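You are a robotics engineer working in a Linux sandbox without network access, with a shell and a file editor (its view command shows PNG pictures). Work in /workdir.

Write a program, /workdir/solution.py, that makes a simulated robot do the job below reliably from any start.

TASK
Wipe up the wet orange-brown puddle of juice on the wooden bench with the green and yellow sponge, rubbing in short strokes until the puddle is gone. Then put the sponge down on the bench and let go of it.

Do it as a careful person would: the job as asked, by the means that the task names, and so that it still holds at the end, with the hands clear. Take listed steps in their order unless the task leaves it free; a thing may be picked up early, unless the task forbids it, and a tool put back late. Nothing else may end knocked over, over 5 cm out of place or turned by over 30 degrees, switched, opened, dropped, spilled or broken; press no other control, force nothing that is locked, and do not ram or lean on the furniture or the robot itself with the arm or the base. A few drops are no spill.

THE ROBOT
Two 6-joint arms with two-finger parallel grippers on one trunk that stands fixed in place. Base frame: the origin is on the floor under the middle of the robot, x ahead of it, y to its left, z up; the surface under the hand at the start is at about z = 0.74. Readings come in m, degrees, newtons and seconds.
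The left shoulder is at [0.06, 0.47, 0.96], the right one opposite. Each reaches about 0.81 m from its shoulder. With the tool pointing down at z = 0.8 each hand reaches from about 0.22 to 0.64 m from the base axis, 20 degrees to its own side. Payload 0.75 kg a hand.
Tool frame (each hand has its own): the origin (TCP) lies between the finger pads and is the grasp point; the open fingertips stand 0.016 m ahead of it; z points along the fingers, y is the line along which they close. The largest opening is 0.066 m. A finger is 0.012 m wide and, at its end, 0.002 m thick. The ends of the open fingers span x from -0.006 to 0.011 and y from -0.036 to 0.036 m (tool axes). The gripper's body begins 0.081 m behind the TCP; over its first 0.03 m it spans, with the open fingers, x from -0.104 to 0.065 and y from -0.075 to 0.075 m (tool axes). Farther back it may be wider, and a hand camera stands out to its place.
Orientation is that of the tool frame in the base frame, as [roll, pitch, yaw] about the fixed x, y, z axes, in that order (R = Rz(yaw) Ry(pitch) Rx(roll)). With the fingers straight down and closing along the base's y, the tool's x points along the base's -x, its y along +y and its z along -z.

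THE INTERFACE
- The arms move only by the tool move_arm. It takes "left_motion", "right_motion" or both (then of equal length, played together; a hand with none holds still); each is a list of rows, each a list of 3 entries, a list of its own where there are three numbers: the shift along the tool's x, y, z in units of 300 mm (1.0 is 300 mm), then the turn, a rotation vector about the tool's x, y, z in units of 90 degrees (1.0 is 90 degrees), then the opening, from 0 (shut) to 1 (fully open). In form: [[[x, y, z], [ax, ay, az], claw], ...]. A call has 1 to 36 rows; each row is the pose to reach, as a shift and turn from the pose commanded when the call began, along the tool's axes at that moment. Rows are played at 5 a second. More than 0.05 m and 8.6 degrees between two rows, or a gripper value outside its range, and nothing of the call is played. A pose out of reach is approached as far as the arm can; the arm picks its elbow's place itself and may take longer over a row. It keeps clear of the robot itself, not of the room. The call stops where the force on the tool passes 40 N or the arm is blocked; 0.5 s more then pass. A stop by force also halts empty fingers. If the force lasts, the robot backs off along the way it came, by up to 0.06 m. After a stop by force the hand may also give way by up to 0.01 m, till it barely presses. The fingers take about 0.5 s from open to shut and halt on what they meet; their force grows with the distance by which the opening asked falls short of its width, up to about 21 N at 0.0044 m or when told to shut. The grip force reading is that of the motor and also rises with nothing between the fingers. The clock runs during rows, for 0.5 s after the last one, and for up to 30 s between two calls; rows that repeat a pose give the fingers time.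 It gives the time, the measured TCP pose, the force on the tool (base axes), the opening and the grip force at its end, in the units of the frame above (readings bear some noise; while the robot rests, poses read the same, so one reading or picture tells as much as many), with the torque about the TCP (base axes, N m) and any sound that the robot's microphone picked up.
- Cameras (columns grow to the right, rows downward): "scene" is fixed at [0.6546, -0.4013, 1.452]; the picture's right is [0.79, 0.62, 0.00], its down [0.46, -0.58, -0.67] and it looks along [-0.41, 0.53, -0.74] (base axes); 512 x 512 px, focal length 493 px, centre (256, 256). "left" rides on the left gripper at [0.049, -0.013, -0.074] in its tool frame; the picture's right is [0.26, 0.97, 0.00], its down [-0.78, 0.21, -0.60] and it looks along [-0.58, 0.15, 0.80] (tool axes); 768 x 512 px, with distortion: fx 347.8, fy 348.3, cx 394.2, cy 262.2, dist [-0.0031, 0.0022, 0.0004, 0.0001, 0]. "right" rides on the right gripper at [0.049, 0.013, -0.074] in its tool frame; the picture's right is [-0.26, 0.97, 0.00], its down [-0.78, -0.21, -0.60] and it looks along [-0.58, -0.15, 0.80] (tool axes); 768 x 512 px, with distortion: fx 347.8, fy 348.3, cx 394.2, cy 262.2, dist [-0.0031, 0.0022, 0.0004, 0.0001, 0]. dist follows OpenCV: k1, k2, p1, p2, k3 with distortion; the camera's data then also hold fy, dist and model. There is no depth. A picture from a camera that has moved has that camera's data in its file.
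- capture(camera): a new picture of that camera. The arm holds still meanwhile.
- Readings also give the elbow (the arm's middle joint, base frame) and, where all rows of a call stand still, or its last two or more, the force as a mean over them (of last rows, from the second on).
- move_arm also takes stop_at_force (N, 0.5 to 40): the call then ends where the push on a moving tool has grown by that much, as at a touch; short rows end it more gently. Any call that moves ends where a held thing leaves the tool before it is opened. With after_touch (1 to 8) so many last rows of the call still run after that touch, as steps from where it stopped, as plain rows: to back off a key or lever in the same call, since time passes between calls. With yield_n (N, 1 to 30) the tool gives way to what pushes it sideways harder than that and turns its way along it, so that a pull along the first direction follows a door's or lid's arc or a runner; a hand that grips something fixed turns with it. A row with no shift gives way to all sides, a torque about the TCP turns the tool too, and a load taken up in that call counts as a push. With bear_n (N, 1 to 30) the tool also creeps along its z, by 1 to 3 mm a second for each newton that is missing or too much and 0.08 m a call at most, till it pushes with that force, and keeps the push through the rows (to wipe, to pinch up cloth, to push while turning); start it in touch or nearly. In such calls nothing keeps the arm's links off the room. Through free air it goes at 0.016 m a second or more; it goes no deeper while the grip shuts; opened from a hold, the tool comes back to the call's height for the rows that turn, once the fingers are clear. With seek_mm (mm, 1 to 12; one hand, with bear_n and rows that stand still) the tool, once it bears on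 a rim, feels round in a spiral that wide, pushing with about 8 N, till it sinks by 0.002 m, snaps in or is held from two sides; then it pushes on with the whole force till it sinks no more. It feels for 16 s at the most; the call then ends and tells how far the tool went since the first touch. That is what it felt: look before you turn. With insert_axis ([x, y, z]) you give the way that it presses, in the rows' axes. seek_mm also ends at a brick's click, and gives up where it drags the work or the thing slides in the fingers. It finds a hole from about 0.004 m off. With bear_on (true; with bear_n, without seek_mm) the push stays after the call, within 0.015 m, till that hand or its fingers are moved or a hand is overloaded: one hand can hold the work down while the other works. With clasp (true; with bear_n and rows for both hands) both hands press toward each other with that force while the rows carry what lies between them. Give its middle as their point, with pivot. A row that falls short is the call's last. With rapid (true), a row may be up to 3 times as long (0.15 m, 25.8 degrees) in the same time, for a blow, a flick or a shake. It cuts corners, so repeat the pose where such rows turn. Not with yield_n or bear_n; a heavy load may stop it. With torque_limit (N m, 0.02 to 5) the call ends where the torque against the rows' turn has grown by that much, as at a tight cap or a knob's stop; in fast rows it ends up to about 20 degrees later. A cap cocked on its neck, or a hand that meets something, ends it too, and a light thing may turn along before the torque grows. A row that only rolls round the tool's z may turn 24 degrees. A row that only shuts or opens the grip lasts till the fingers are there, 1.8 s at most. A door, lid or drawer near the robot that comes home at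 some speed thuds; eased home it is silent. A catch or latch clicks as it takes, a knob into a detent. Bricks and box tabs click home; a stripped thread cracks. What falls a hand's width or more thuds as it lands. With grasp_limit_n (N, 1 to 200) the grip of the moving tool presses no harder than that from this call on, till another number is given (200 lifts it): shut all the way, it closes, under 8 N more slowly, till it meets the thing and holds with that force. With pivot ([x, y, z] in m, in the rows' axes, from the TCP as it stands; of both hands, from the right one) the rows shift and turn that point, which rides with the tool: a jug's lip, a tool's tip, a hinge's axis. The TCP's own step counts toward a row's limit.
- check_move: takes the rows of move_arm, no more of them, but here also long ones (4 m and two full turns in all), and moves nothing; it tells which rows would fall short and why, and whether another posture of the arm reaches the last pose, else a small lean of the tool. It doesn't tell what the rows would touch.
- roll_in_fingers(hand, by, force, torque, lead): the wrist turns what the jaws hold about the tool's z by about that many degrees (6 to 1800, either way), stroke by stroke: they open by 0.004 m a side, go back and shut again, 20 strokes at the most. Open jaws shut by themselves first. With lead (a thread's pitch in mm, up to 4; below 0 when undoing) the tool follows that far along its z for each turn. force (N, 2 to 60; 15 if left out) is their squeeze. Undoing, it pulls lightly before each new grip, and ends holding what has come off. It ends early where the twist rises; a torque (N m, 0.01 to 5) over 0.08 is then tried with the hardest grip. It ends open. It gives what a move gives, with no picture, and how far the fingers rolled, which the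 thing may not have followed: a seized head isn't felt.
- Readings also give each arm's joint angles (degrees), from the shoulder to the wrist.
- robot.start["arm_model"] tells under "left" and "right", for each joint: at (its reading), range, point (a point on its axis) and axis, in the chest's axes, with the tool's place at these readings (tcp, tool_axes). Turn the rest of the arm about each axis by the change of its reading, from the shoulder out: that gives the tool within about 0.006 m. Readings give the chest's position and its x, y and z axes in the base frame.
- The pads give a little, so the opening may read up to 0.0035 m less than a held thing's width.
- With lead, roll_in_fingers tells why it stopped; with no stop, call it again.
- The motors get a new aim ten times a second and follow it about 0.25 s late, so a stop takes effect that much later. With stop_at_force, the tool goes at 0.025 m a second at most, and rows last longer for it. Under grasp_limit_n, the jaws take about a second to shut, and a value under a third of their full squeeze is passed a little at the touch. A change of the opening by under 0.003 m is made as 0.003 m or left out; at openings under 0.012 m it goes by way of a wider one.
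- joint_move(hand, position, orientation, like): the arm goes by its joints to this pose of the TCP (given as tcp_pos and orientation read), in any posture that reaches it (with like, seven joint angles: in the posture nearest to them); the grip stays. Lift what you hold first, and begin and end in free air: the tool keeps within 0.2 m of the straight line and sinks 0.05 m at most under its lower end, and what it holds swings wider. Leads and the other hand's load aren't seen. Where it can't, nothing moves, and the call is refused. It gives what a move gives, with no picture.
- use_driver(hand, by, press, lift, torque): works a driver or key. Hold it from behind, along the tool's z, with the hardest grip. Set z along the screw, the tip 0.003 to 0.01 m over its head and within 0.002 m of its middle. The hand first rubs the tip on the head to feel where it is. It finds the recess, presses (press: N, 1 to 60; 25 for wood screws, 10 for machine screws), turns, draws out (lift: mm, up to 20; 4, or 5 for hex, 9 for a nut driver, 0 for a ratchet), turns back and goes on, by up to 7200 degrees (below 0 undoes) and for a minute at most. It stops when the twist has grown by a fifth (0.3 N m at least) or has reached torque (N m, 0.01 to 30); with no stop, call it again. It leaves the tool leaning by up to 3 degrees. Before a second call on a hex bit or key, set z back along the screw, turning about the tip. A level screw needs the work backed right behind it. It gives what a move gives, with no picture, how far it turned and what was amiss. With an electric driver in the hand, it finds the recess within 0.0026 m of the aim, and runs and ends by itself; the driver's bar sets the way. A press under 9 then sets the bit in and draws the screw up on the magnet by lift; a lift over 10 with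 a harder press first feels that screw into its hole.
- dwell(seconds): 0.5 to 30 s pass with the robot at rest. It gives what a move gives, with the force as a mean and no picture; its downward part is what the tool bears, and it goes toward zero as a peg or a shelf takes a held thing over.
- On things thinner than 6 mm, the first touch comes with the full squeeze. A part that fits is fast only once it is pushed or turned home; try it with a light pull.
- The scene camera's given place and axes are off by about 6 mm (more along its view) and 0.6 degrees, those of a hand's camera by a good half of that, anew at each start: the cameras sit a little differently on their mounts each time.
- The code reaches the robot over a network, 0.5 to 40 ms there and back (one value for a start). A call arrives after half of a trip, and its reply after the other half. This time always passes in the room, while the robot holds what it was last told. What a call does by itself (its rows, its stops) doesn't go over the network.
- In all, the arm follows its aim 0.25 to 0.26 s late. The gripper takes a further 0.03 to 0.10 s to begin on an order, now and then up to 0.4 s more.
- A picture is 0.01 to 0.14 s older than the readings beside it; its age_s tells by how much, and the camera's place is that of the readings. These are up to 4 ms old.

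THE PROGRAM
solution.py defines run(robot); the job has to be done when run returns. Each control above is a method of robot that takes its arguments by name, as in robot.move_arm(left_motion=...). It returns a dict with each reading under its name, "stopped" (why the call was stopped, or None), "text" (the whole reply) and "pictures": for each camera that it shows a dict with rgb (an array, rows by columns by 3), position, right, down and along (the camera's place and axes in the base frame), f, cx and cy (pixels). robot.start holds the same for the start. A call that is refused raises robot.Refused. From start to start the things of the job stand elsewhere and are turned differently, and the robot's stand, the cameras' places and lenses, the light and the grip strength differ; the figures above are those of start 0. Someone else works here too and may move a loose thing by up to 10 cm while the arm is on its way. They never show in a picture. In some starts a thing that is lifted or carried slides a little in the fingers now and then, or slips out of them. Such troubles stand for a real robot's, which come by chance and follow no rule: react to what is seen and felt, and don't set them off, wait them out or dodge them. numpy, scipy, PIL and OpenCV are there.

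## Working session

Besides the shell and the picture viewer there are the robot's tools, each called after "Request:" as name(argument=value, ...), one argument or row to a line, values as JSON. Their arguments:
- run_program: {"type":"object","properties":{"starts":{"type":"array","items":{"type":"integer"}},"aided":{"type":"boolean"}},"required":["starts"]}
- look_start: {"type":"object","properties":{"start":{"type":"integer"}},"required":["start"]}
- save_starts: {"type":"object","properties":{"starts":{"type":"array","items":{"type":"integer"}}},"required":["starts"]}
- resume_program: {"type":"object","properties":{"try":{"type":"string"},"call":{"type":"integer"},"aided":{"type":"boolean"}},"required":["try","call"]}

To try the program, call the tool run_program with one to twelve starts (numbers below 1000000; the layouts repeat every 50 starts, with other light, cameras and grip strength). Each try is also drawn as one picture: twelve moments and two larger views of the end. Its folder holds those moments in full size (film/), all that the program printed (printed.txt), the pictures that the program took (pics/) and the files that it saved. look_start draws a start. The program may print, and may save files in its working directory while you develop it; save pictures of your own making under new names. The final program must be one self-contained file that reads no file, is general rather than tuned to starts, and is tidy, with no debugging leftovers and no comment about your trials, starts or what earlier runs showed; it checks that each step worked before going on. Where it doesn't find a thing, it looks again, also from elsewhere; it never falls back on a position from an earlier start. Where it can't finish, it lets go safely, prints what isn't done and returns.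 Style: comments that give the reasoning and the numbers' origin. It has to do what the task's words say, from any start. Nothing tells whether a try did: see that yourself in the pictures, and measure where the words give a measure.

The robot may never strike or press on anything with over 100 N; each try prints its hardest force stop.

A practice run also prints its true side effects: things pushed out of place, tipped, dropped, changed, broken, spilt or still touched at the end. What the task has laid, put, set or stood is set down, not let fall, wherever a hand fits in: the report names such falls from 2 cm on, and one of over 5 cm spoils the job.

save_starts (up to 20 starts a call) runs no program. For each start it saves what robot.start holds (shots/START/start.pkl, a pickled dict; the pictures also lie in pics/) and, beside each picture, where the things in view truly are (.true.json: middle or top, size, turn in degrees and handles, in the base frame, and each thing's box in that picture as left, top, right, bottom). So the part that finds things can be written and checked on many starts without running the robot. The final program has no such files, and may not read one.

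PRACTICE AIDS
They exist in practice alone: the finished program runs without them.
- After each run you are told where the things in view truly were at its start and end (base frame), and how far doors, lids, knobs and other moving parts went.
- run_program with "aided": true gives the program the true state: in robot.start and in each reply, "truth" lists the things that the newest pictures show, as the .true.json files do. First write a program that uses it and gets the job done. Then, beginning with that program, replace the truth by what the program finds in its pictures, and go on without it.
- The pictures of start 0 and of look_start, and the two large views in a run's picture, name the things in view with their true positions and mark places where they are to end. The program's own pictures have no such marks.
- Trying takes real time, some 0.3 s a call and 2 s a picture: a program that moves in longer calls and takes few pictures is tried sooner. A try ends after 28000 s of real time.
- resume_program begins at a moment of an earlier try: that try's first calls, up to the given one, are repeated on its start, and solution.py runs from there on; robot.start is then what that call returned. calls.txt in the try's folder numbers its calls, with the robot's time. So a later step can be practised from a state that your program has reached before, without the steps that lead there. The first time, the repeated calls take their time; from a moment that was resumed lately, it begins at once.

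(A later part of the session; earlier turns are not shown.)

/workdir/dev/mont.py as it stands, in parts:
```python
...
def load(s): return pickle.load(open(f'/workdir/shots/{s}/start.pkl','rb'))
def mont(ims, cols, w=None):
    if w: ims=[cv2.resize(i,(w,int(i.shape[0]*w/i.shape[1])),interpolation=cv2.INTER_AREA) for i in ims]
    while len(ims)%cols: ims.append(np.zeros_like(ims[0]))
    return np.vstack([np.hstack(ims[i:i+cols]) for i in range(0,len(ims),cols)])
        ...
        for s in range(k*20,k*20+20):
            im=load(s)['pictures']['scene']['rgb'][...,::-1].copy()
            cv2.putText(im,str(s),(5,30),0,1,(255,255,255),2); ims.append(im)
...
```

View /workdir/dev/rect.png

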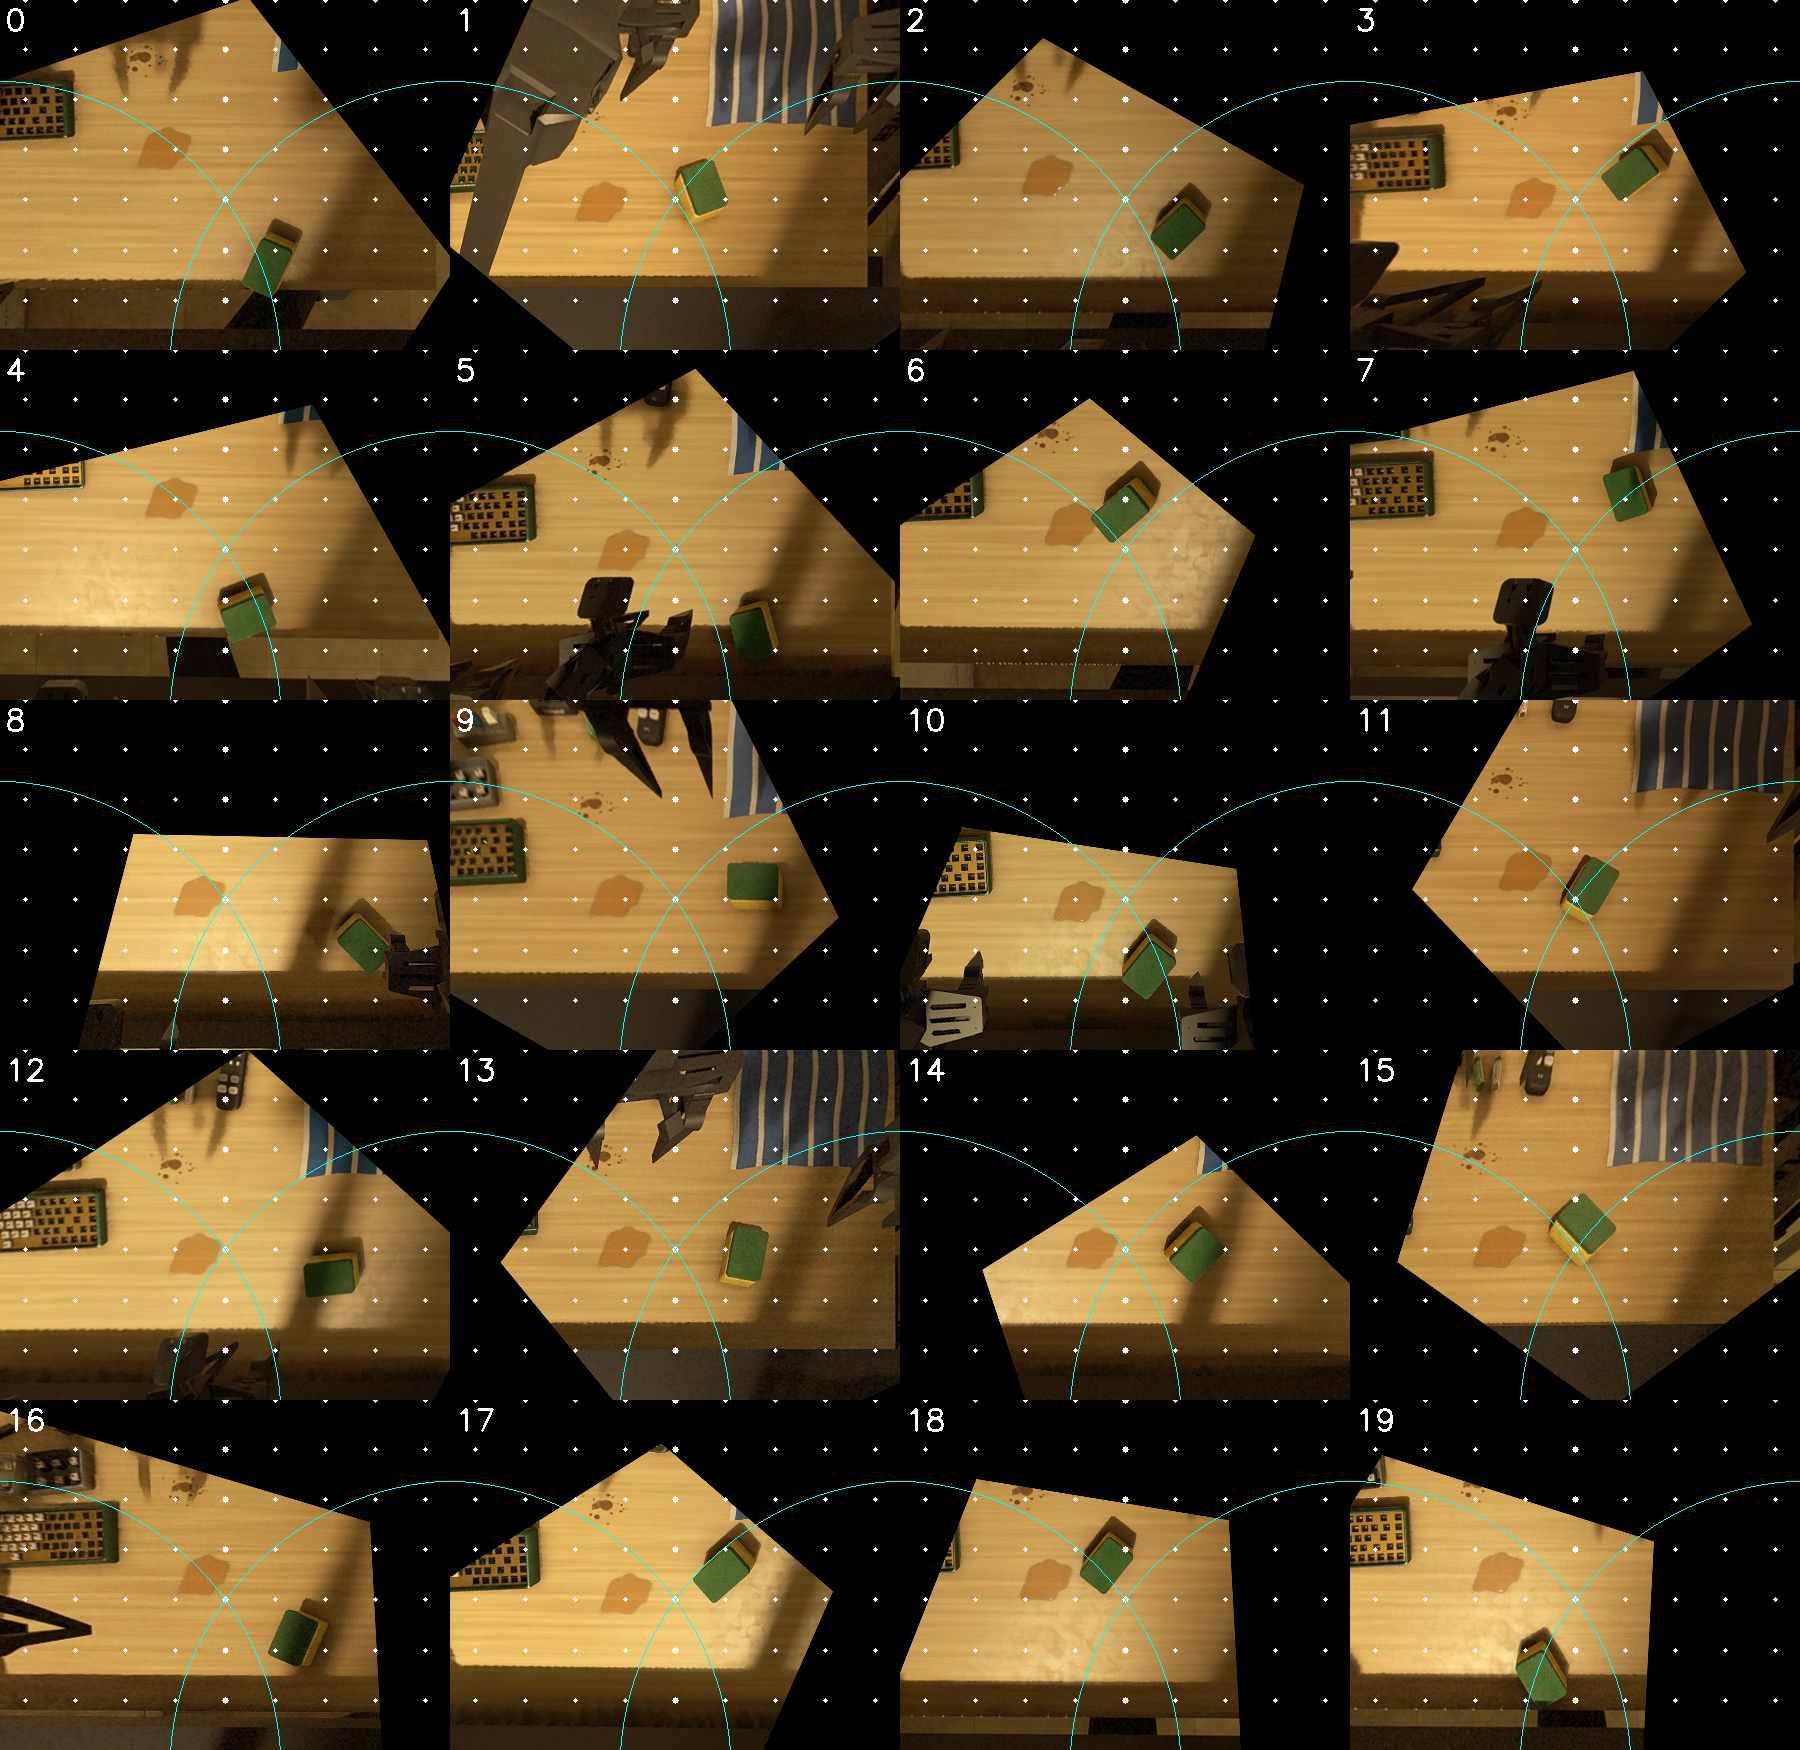

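```bash
cd /workdir/dev; python3 - <<'E'
from mont import *
for c in ('left','right'):
    ims=[]
    for s in range(16):
        p=load(s)['pictures'][c]; im=p['rgb'][...,::-1].copy()
        print(c,s,p['f'],p['cx'],p['cy'],p['fy'],p['dist'],im.shape)
        cv2.putText(im,str(s),(5,30),0,1,(255,255,255),2); ims.append(im)
    cv2.imwrite(f'{c}.png',mont(ims,4,480))
E
```

```text
left 0 347.8 394.2 262.2 348.3 [-0.0031  0.0022  0.0004  0.0001  0.    ] (512, 768, 3)
left 1 347.8 394.2 262.2 348.3 [-0.0031  0.0022  0.0004  0.0001  0.    ] (512, 768, 3)
left 2 347.8 394.2 262.2 348.3 [-0.0031  0.0022  0.0004  0.0001  0.    ] (512, 768, 3)
left 3 347.8 394.2 262.2 348.3 [-0.0031  0.0022  0.0004  0.0001  0.    ] (512, 768, 3)
left 4 347.8 394.2 262.2 348.3 [-0.0031  0.0022  0.0004  0.0001  0.    ] (512, 768, 3)
left 5 347.8 394.2 262.2 348.3 [-0.0031  0.0022  0.0004  0.0001  0.    ] (512, 768, 3)
left 6 347.8 394.2 262.2 348.3 [-0.0031  0.0022  0.0004  0.0001  0.    ] (512, 768, 3)
left 7 347.8 394.2 262.2 348.3 [-0.0031  0.0022  0.0004  0.0001  0.    ] (512, 768, 3)
left 8 347.8 394.2 262.2 348.3 [-0.0031  0.0022  0.0004  0.0001  0.    ] (512, 768, 3)
left 9 347.8 394.2 262.2 348.3 [-0.0031  0.0022  0.0004  0.0001  0.    ] (512, 768, 3)
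left 10 347.8 394.2 262.2 348.3 [-0.0031  0.0022  0.0004  0.0001  0.    ] (512, 768, 3)
left 11 347.8 394.2 262.2 348.3 [-0.0031  0.0022  0.0004  0.0001  0.    ] (512, 768, 3)
left 12 347.8 394.2 262.2 348.3 [-0.0031  0.0022  0.0004  0.0001  0.    ] (512, 768, 3)
left 13 347.8 394.2 262.2 348.3 [-0.0031  0.0022  0.0004  0.0001  0.    ] (512, 768, 3)
left 14 347.8 394.2 262.2 348.3 [-0.0031  0.0022  0.0004  0.0001  0.    ] (512, 768, 3)
left 15 347.8 394.2 262.2 348.3 [-0.0031  0.0022  0.0004  0.0001  0.    ] (512, 768, 3)
right 0 347.8 394.2 262.2 348.3 [-0.0031  0.0022  0.0004  0.0001  0.    ] (512, 768, 3)
right 1 347.8 394.2 262.2 348.3 [-0.0031  0.0022  0.0004  0.0001  0.    ] (512, 768, 3)
right 2 347.8 394.2 262.2 348.3 [-0.0031  0.0022  0.0004  0.0001  0.    ] (512, 768, 3)
right 3 347.8 394.2 262.2 348.3 [-0.0031  0.0022  0.0004  0.0001  0.    ] (512, 768, 3)
right 4 347.8 394.2 262.2 348.3 [-0.0031  0.0022  0.0004  0.0001  0.    ] (512, 768, 3)
right 5 347.8 394.2 262.2 348.3 [-0.0031  0.0022  0.0004  0.0001  0.    ] (512, 768, 3)
right 6 347.8 394.2 262.2 348.3 [-0.0031  0.0022  0.0004  0.0001  0.    ] (512, 768, 3)
right 7 347.8 394.2 262.2 348.3 [-0.0031  0.0022  0.0004  0.0001  0.    ] (512, 768, 3)
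right 8 347.8 394.2 262.2 348.3 [-0.0031  0.0022  0.0004  0.0001  0.    ] (512, 768, 3)
right 9 347.8 394.2 262.2 348.3 [-0.0031  0.0022  0.0004  0.0001  0.    ] (512, 768, 3)
right 10 347.8 394.2 262.2 348.3 [-0.0031  0.0022  0.0004  0.0001  0.    ] (512, 768, 3)
right 11 347.8 394.2 262.2 348.3 [-0.0031  0.0022  0.0004  0.0001  0.    ] (512, 768, 3)
right 12 347.8 394.2 262.2 348.3 [-0.0031  0.0022  0.0004  0.0001  0.    ] (512, 768, 3)
right 13 347.8 394.2 262.2 348.3 [-0.0031  0.0022  0.0004  0.0001  0.    ] (512, 768, 3)
right 14 347.8 394.2 262.2 348.3 [-0.0031  0.0022  0.0004  0.0001  0.    ] (512, 768, 3)
right 15 347.8 394.2 262.2 348.3 [-0.0031  0.0022  0.0004  0.0001  0.    ] (512, 768, 3)
```

View /workdir/dev/right.png

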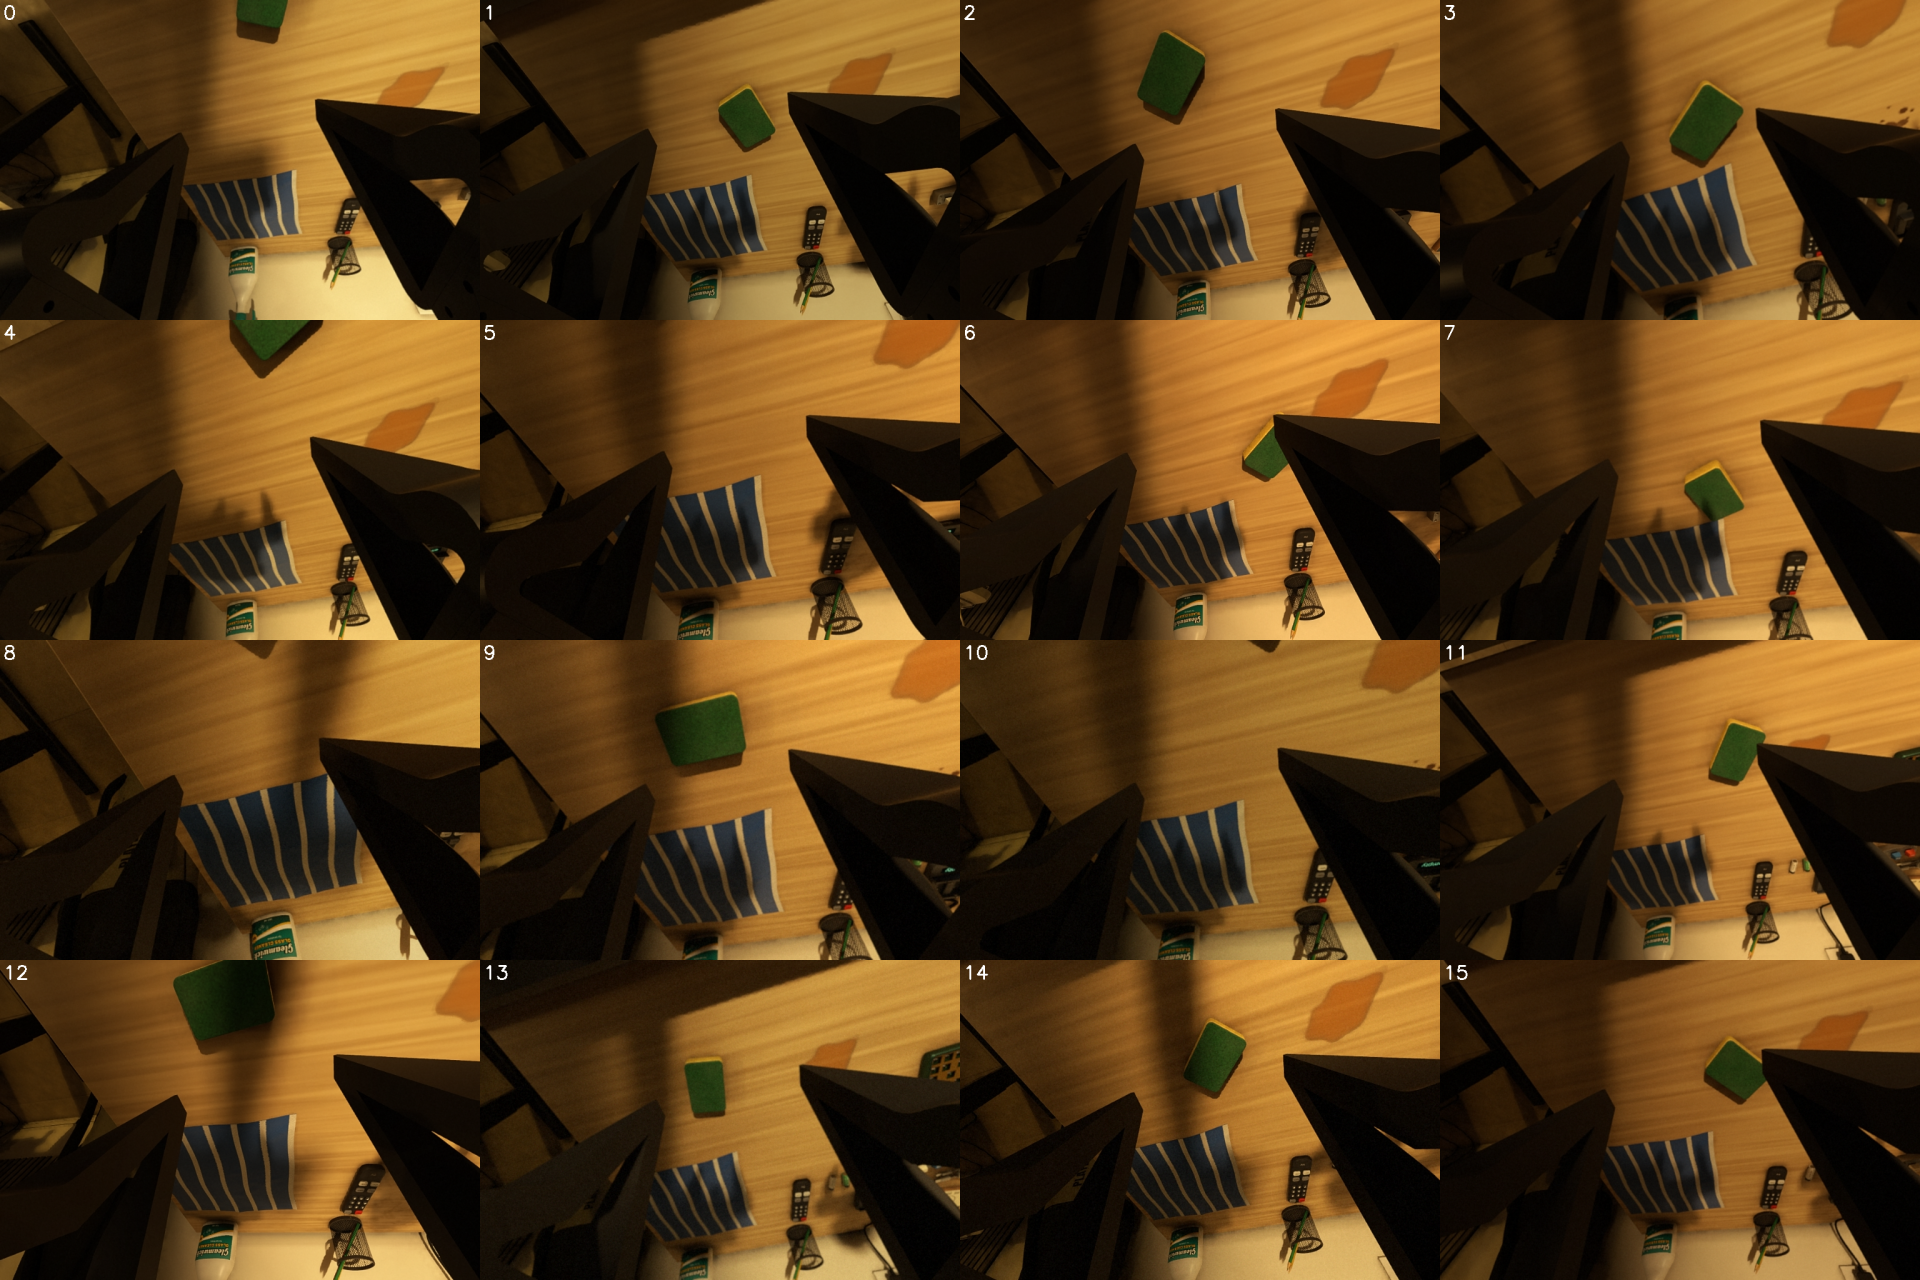

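```bash
cd /workdir; cat > solution.py <<'E'
import numpy as np, time
from scipy.spatial.transform import Rotation as Rot

def pose(r,h):
    return np.array(r[h+'_tcp_pos']), Rot.from_euler('xyz',r[h+'_orientation'],degrees=True).as_matrix()
def rows_to(r,h,p,R,claw,step=0.03):
    p0,R0=pose(r,h)
    d=R0.T@(p-p0); w=Rot.from_matrix(R0.T@R).as_rotvec()
    n=max(1,int(np.ceil(max(np.linalg.norm(d)/step,np.degrees(np.linalg.norm(w))/8))))
    return [[list(d*k/n/0.3),list(w*k/n/(np.pi/2)),claw] for k in range(1,n+1)]
def down(yaw):
    return Rot.from_euler('xyz',[180,0,yaw],degrees=True).as_matrix()
def run(robot):
    r=robot.start
    sp=[t for t in r['truth'] if t['name']=='sponge'][0] if isinstance(r['truth'],list) else None
    print(sp if sp else r['truth'])
    c=np.array(sp['corners']); e=max([c[1]-c[0],c[2]-c[1]],key=np.linalg.norm)
    yaw=np.degrees(np.arctan2(e[1],e[0]))%180
    if yaw<135: yaw+=180
    R=down(yaw); h='right'
    for z in (0.88,0.88,0.83,0.83,0.83,0.80,0.80,0.80):
        p=np.array([*sp['centre'][:2],z])
        rows=rows_to(r,h,p,R,1.0)
        ck=robot.check_move(right_motion=rows); print('CHECK',ck)
        r=robot.move_arm(right_motion=rows)
        print(r['text']); print({k:(type(v).__name__) for k,v in r.items()}, list(r['pictures']))
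        print('err',pose(r,h)[0]-p, np.degrees(Rot.from_matrix(pose(r,h)[1]@R.T).as_rotvec()))
    r2=robot.capture(camera='scene'); print(r2['text'],list(r2))
    for x in (0.25,0.2,0.15,0.1):
        for yaw in (180,270,0):
            p0,R0=pose(r,h); R=down(yaw)
            d=R0.T@(np.array([x,-0.15,0.765])-p0); w=Rot.from_matrix(R0.T@R).as_rotvec()
            print(x,yaw,robot.check_move(right_motion=[[list(d/0.3),list(w/(np.pi/2)),1.0]])['text'])
E
```

```text
(no output)
```

Request:
run_program(
  starts=[0],
  aided=true,
)

```text
start 0: the program ran to its end; ended at 8 s after 29 calls; force stops 0; side effects: sponge was laid on the spill, not wiped over it; picture: runs/003_start0/film.png
truly, at the start (base frame, m): sponge middle [0.29, -0.11, 0.756]; work bench top [0.785, 0.37, 0.74], turned -90.0 degrees; right key socket middle [0.545, 0.296, 0.747], slid to -0.0 (shut 0.0, open 0.0); down key socket middle [0.544, 0.315, 0.747], slid to -0.0 (shut 0.0, open 0.0); end key socket middle [0.564, 0.297, 0.747], slid to -0.0 (shut 0.0, open 0.0); up key socket middle [0.563, 0.316, 0.747], slid to -0.0 (shut 0.0, open 0.0); page down key socket middle [0.583, 0.298, 0.747], slid to -0.0 (shut 0.0, open 0.0); page up key socket middle [0.601, 0.299, 0.747], slid to -0.0 (shut 0.0, open 0.0); enter key socket middle [0.581, 0.328, 0.747], slid to -0.0 (shut 0.0, open 0.0); backslash key socket middle [0.6, 0.322, 0.747], slid to -0.0 (shut 0.0, open 0.0); home key socket middle [0.62, 0.3, 0.747], slid to -0.0 (shut 0.0, open 0.0); close bracket key socket middle [0.599, 0.346, 0.747], slid to -0.0 (shut 0.0, open 0.0); back key socket middle [0.619, 0.328, 0.747], slid to -0.0 (shut 0.0, open 0.0); equals key socket middle [0.617, 0.356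, 0.747], slid to -0.0 (shut 0.0, open 0.0); half-built keyboard middle [0.575, 0.44, 0.75], turned -87.0 degrees; red key switch middle [0.698, 0.353, 0.749], turned -85.0 degrees
truly, at the end (base frame, m): sponge middle [0.29, -0.11, 0.756]; work bench top [0.785, 0.37, 0.74], turned -90.0 degrees; right key socket middle [0.545, 0.296, 0.747], slid to -0.0 (shut 0.0, open 0.0); down key socket middle [0.544, 0.315, 0.747], slid to -0.0 (shut 0.0, open 0.0); end key socket middle [0.564, 0.297, 0.747], slid to -0.0 (shut 0.0, open 0.0); up key socket middle [0.563, 0.316, 0.747], slid to -0.0 (shut 0.0, open 0.0); page down key socket middle [0.583, 0.298, 0.747], slid to -0.0 (shut 0.0, open 0.0); page up key socket middle [0.601, 0.299, 0.747], slid to -0.0 (shut 0.0, open 0.0); enter key socket middle [0.581, 0.328, 0.747], slid to -0.0 (shut 0.0, open 0.0); backslash key socket middle [0.6, 0.322, 0.747], slid to -0.0 (shut 0.0, open 0.0); home key socket middle [0.62, 0.3, 0.747], slid to -0.0 (shut 0.0, open 0.0); close bracket key socket middle [0.599, 0.346, 0.747], slid to -0.0 (shut 0.0, open 0.0); back key socket middle [0.619, 0.328, 0.747], slid to -0.0 (shut 0.0, open 0.0); equals key socket middle [0.617, 0.356, 0.747], slid to -0.0 (shut 0.0, open 0.0); half-built keyboard middle [0.575, 0.44, 0.75], turned -87.0 degrees; red key switch middle [0.698, 0.353, 0.749], turned -85.0 degrees
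truly, parts that move: right key socket slides from 0 (shut) to 0 (open) mm: -0 at the start, -0 to -0 on the way, -0 at the end; down key socket slides from 0 (shut) to 0 (open) mm: -0 at the start, -0 to -0 on the way, -0 at the end; end key socket slides from 0 (shut) to 0 (open) mm: -0 at the start, -0 to -0 on the way, -0 at the end; up key socket slides from 0 (shut) to 0 (open) mm: -0 at the start, -0 to -0 on the way, -0 at the end; page down key socket slides from 0 (shut) to 0 (open) mm: -0 at the start, -0 to -0 on the way, -0 at the end; page up key socket slides from 0 (shut) to 0 (open) mm: -0 at the start, -0 to -0 on the way, -0 at the end; enter key socket slides from 0 (shut) to 0 (open) mm: -0 at the start, -0 to -0 on the way, -0 at the end; backslash key socket slides from 0 (shut) to 0 (open) mm: -0 at the start, -0 to -0 on the way, -0 at the end
at', 'left_joint angles': 'list', 'left_elbow': 'list', 'right_tcp_pos': 'list', 'right_orientation': 'list', 'right_ft_force': 'list', 'right_ft_torque': 'list', 'right_finger_gap': 'float', 'right_grip_force': 'float', 'right_joint angles': 'list', 'right_elbow': 'list', "right joints allow a turn about the tool's z of": 'list', 'chest position': 'list', 'chest axes': 'list', 'truth': 'list', 'pictures': 'dict'} []
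err [-0.0007 -0.0011 -0.0019] [-0.17183423 -0.14308379  0.10247129]
taken ['stopped', 'text', 'taken', 'truth', 'pictures']
0.25 180 every row is in reach
0.25 270 every row is in reach
0.25 0 right hand would fall short: row 1 (row 1: joint 6 at its end (1 is at the shoulder); short by 0.025 m and 61.0 degrees; another posture of the arm reaches the last pose)
0.2 180 right hand would fall short: row 1 (row 1: the arm would meet the robot's body; short by 0.009 m and 2.0 degrees; no clear posture reaches the last pose from here; it does with the tool turned by [-11.0, 11.0, 0.0] degrees about the base axes)
0.2 270 right hand would fall short: row 1 (row 1: the arm would meet the robot's body; short by 0.043 m and 48.0 degrees; no clear posture reaches the last pose from here)
0.2 0 right hand would fall short: row 1 (row 1: the arm would meet the robot's body; short by 0.047 m and 72.0 degrees; no clear posture reaches the last pose from here; it does with the tool turned by [-11.0, 11.0, 0.0] degrees about the base axes)
0.15 180 right hand would fall short: row 1 (row 1: the arm would meet the robot's body; short by 0.071 m and 11.0 degrees; no clear posture reaches the last pose from here)
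0.15 270 right hand would fall short: row 1 (row 1: the arm would meet the robot's body; short by 0.083 m and 64.0 degrees; no clear posture reaches the last pose from here)
0.15 0 right hand would fall short: row 1 (row 1: the arm would meet the robot's body; short by 0.094 m and 100.0 degrees; no clear posture reaches the last pose from here)
0.1 180 right hand would fall short: row 1 (row 1: the arm would meet the robot's body; short by 0.123 m and 15.0 degrees; no clear posture reaches the last pose from here)
0.1 270 right hand would fall short: row 1 (row 1: the arm would meet the robot's body; short by 0.125 m and 72.0 degrees; no clear posture reaches the last pose from here)
0.1 0 right hand would fall short: row 1 (row 1: the arm would meet the robot's body; short by 0.145 m and 115.0 degrees; no clear posture reaches the last pose from here)
```

```bash
cd /workdir; ls -R runs/003_start0 | head -40; cat runs/003_start0/calls.txt | cut -c1-200 | head -20; grep -v "^left\|^chest\|^{'stopped" runs/003_start0/printed.txt | cut -c1-300 | head -110
```

```text
runs/003_start0:
calls.txt
film
film.png
pics
printed.txt
solution.py

runs/003_start0/film:
00_0s.png
01_0s.png
02_5s.png
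03_5s.png
04_5s.png
05_5s.png
06_7s.png
07_7s.png
08_7s.png
09_7s.png
10_8s.png
11_8s.png

runs/003_start0/pics:
000_left.json
000_left.png
000_right.json
000_right.png
000_scene.json
000_scene.png
018_scene.json
018_scene.png
1 0.1 s check_move
2 1.8 s move_arm
3 1.9 s check_move
4 2.6 s move_arm
5 2.6 s check_move
6 3.6 s move_arm
7 3.6 s check_move
8 4.3 s move_arm
9 4.4 s check_move
10 5.1 s move_arm
11 5.2 s check_move
12 5.9 s move_arm
13 5.9 s check_move
14 6.7 s move_arm
15 6.7 s check_move
16 7.4 s move_arm
17 7.5 s capture
18 7.5 s check_move
19 7.6 s check_move
20 7.6 s check_move
{'name': 'sponge', 'centre': [0.29, -0.11, 0.756], 'corners': [[0.343, -0.101, 0.743], [0.261, -0.065, 0.757], [0.237, -0.119, 0.743], [0.319, -0.155, 0.743]], 'top_z': 0.772}
CHECK {'stopped': None, 'text': 'every row is in reach', 'every row is in reach': '', 'truth': [{'name': 'sponge', 'centre': [0.29, -0.11, 0.756], 'corners': [[0.343, -0.101, 0.743], [0.261, -0.065, 0.757], [0.237, -0.119, 0.743], [0.319, -0.155, 0.743]], 'top_z': 0.772}, {'name': 'work bench', 'top
time: 1.8
right_tcp_pos: [0.2936, -0.1089, 0.8902]
right_orientation: [179.3, 0.2, 156.4]
right_ft_force: [2.3, 1.5, 5.8]
right_ft_torque: [-0.19, 0.24, -0.01]
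right_finger_gap: 0.066
right_grip_force: 0.0
right_joint angles: [57.1, 19.9, 0.0, 96.2, -0.1, 63.2, 80.7]
right_elbow: [0.1459, -0.337, 1.2219]
right joints allow a turn about the tool's z of: [90.0, -250.0]
err [0.0036 0.0011 0.0102] [ 0.56096911 -0.46401704  0.1038663 ]
CHECK {'stopped': None, 'text': 'every row is in reach', 'every row is in reach': '', 'truth': [{'name': 'sponge', 'centre': [0.29, -0.11, 0.756], 'corners': [[0.343, -0.101, 0.743], [0.261, -0.065, 0.757], [0.237, -0.119, 0.743], [0.319, -0.155, 0.743]], 'top_z': 0.772}, {'name': 'work bench', 'top
time: 2.6
right_tcp_pos: [0.2896, -0.11, 0.8783]
right_orientation: [179.7, 0.2, 156.4]
right_ft_force: [0.8, 2.4, 4.9]
right_ft_torque: [-0.34, 0.16, 0.06]
right_finger_gap: 0.066
right_grip_force: 0.1
right_joint angles: [57.5, 20.6, 0.0, 97.6, -0.1, 61.5, 81.2]
right_elbow: [0.147, -0.3339, 1.2199]
right joints allow a turn about the tool's z of: [90.0, -250.0]
err [-0.0004  0.     -0.0017] [ 0.19456711 -0.30355116  0.10316921]
CHECK {'stopped': None, 'text': 'every row is in reach', 'every row is in reach': '', 'truth': [{'name': 'sponge', 'centre': [0.29, -0.11, 0.756], 'corners': [[0.343, -0.101, 0.743], [0.261, -0.065, 0.757], [0.237, -0.119, 0.743], [0.319, -0.155, 0.743]], 'top_z': 0.772}, {'name': 'work bench', 'top
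time: 3.6
right_tcp_pos: [0.2887, -0.1093, 0.8294]
right_orientation: [-179.9, 0.1, 156.5]
right_ft_force: [2.0, 2.7, 4.9]
right_ft_torque: [-0.25, 0.2, -0.01]
right_finger_gap: 0.066
right_grip_force: 0.0
right_joint angles: [57.6, 25.7, 0.0, 100.0, -0.1, 54.4, 81.2]
right_elbow: [0.158, -0.3148, 1.204]
right joints allow a turn about the tool's z of: [90.0, -250.0]
err [-0.0013  0.0007 -0.0006] [-0.1316724  -0.05159834  0.20255858]
CHECK {'stopped': None, 'text': 'every row is in reach', 'every row is in reach': '', 'truth': [{'name': 'sponge', 'centre': [0.29, -0.11, 0.756], 'corners': [[0.343, -0.101, 0.743], [0.261, -0.065, 0.757], [0.237, -0.119, 0.743], [0.319, -0.155, 0.743]], 'top_z': 0.772}, {'name': 'work bench', 'top
time: 4.3
right_tcp_pos: [0.2896, -0.1098, 0.8277]
right_orientation: [-180.0, -0.2, 156.1]
right_ft_force: [1.0, 2.8, 4.2]
right_ft_torque: [-0.36, 0.12, 0.01]
right_finger_gap: 0.066
right_grip_force: 0.1
right_joint angles: [57.4, 25.9, 0.0, 100.1, 0.2, 54.0, 81.1]
right_elbow: [0.159, -0.3139, 1.2041]
right joints allow a turn about the tool's z of: [90.0, -250.0]
err [-0.0004  0.0002 -0.0023] [ 0.08071332  0.18299016 -0.19735385]
CHECK {'stopped': None, 'text': 'every row is in reach', 'every row is in reach': '', 'truth': [{'name': 'sponge', 'centre': [0.29, -0.11, 0.756], 'corners': [[0.343, -0.101, 0.743], [0.261, -0.065, 0.757], [0.237, -0.119, 0.743], [0.319, -0.155, 0.743]], 'top_z': 0.772}, {'name': 'work bench', 'top
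time: 5.1
right_tcp_pos: [0.2895, -0.1102, 0.8276]
right_orientation: [-179.9, -0.2, 156.1]
right_ft_force: [-1.9, -2.4, 1.5]
right_ft_torque: [0.37, -0.15, -0.06]
right_finger_gap: 0.066
right_grip_force: 0.1
right_joint angles: [57.4, 25.9, 0.0, 100.1, 0.2, 54.1, 81.2]
right_elbow: [0.159, -0.3139, 1.2041]
right joints allow a turn about the tool's z of: [90.0, -250.0]
err [-0.0005 -0.0002 -0.0024] [-0.01078168  0.22334674 -0.19717927]
CHECK {'stopped': None, 'text': 'every row is in reach', 'every row is in reach': '', 'truth': [{'name': 'sponge', 'centre': [0.29, -0.11, 0.756], 'corners': [[0.343, -0.101, 0.743], [0.261, -0.065, 0.757], [0.237, -0.119, 0.743], [0.319, -0.155, 0.743]], 'top_z': 0.772}, {'name': 'work bench', 'top
time: 5.9
right_tcp_pos: [0.2908, -0.1076, 0.8042]
right_orientation: [-180.0, -0.1, 156.1]
right_ft_force: [2.1, 2.6, 5.6]
right_ft_torque: [-0.24, 0.27, -0.01]
right_finger_gap: 0.066
right_grip_force: 0.1
right_joint angles: [57.4, 28.9, 0.0, 100.4, 0.2, 50.7, 81.1]
right_elbow: [0.1659, -0.304, 1.1941]
right joints allow a turn about the tool's z of: [90.0, -250.0]
err [0.0008 0.0024 0.0042] [ 0.04035666  0.09149508 -0.197354  ]
CHECK {'stopped': None, 'text': 'every row is in reach', 'every row is in reach': '', 'truth': [{'name': 'sponge', 'centre': [0.29, -0.11, 0.756], 'corners': [[0.343, -0.101, 0.743], [0.261, -0.065, 0.757], [0.237, -0.119, 0.743], [0.319, -0.155, 0.743]], 'top_z': 0.772}, {'name': 'work bench', 'top
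time: 6.7
right_tcp_pos: [0.2901, -0.111, 0.7988]
right_orientation: [-179.9, 0.4, 156.6]
right_ft_force: [2.3, 2.8, 6.5]
right_ft_torque: [-0.29, 0.29, -0.03]
right_finger_gap: 0.066
right_grip_force: 0.2
right_joint angles: [57.5, 29.2, 0.0, 101.2, -0.5, 49.7, 81.2]
right_elbow: [0.1661, -0.303, 1.1931]
right joints allow a turn about the tool's z of: [90.0, -250.0]
err [ 0.0001 -0.001  -0.0012] [-0.25149828 -0.32672442  0.30229558]
CHECK {'stopped': None, 'text': 'every row is in reach', 'every row is in reach': '', 'truth': [{'name': 'sponge', 'centre': [0.29, -0.11, 0.756], 'corners': [[0.343, -0.101, 0.743], [0.261, -0.065, 0.757], [0.237, -0.119, 0.743], [0.319, -0.155, 0.743]], 'top_z': 0.772}, {'name': 'work bench', 'top
time: 7.4
right_tcp_pos: [0.2893, -0.1111, 0.7981]
right_orientation: [-179.9, 0.2, 156.4]
right_ft_force: [2.0, 2.7, 3.3]
right_ft_torque: [-0.37, 0.13, 0.13]
right_finger_gap: 0.066
right_grip_force: 0.1
right_joint angles: [57.5, 29.2, 0.0, 101.4, -0.2, 49.5, 81.2]
right_elbow: [0.1661, -0.303, 1.1931]
right joints allow a turn about the tool's z of: [90.0, -250.0]
err [-0.0007 -0.0011 -0.0019] [-0.17183423 -0.14308379  0.10247129]
taken ['stopped', 'text', 'taken', 'truth', 'pictures']
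0.25 180 every row is in reach
0.25 270 every row is in reach
0.25 0 right hand would fall short: row 1 (row 1: joint 6 at its end (1 is at the shoulder); short by 0.025 m and 61.0 degrees; another posture of the arm reaches the last pose)
0.2 180 right hand would fall short: row 1 (row 1: the arm would meet the robot's body; short by 0.009 m and 2.0 degrees; no clear posture reaches the last pose from here; it does with the tool turned by [-11.0, 11.0, 0.0] degrees about the base axes)
0.2 270 right hand would fall short: row 1 (row 1: the arm would meet the robot's body; short by 0.043 m and 48.0 degrees; no clear posture reaches the last pose from here)
0.2 0 right hand would fall short: row 1 (row 1: the arm would meet the robot's body; short by 0.047 m and 72.0 degrees; no clear posture reaches the last pose from here; it does with the tool turned by [-11.0, 11.0, 0.0] degrees about the base axes)
0.15 180 right hand would fall short: row 1 (row 1: the arm would meet the robot's body; short by 0.071 m and 11.0 degrees; no clear posture reaches the last pose from here)
0.15 270 right hand would fall short: row 1 (row 1: the arm would meet the robot's body; short by 0.083 m and 64.0 degrees; no clear posture reaches the last pose from here)
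0.15 0 right hand would fall short: row 1 (row 1: the arm would meet the robot's body; short by 0.094 m and 100.0 degrees; no clear posture reaches the last pose from here)
0.1 180 right hand would fall short: row 1 (row 1: the arm would meet the robot's body; short by 0.123 m and 15.0 degrees; no clear posture reaches the last pose from here)
0.1 270 right hand would fall short: row 1 (row 1: the arm would meet the robot's body; short by 0.125 m and 72.0 degrees; no clear posture reaches the last pose from here)
0.1 0 right hand would fall short: row 1 (row 1: the arm would meet the robot's body; short by 0.145 m and 115.0 degrees; no clear posture reaches the last pose from here)
```

```bash
cd /workdir; cat > solution.py <<'E'
import numpy as np, time, pickle
from scipy.spatial.transform import Rotation as Rot

def pose(r,h):
    return np.array(r[h+'_tcp_pos']), Rot.from_euler('xyz',r[h+'_orientation'],degrees=True).as_matrix()
def rows_to(r,h,p,R,claw,step=0.03):
    p0,R0=pose(r,h)
    d=R0.T@(p-p0); w=Rot.from_matrix(R0.T@R).as_rotvec()
    n=max(1,int(np.ceil(max(np.linalg.norm(d)/step,np.degrees(np.linalg.norm(w))/8))))
    return [[list(d*k/n/0.3),list(w*k/n/(np.pi/2)),claw] for k in range(1,n+1)]
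def down(yaw):
    return Rot.from_euler('xyz',[180,0,yaw],degrees=True).as_matrix()
def run(robot):
    r=robot.start; log=[]
    sp=[t for t in r['truth'] if t['name']=='sponge'][0]
    c=np.array(sp['corners']); e=max([c[1]-c[0],c[2]-c[1]],key=np.linalg.norm)
    yaw=np.degrees(np.arctan2(e[1],e[0]))%180
    if yaw<135: yaw+=180
    R=down(yaw); h='right'
    for z in (0.90,0.86,0.83,0.81,0.80):
        p=np.array([*sp['centre'][:2],z])
        for k in range(2):
            r=robot.move_arm(right_motion=rows_to(r,h,p,R,1.0))
        pic=robot.capture(camera=h)
        log.append((r,pic))
    log.append((r,robot.capture(camera='scene')))
    pickle.dump(log,open('log.pkl','wb'))
E
```

```text
(no output)
```

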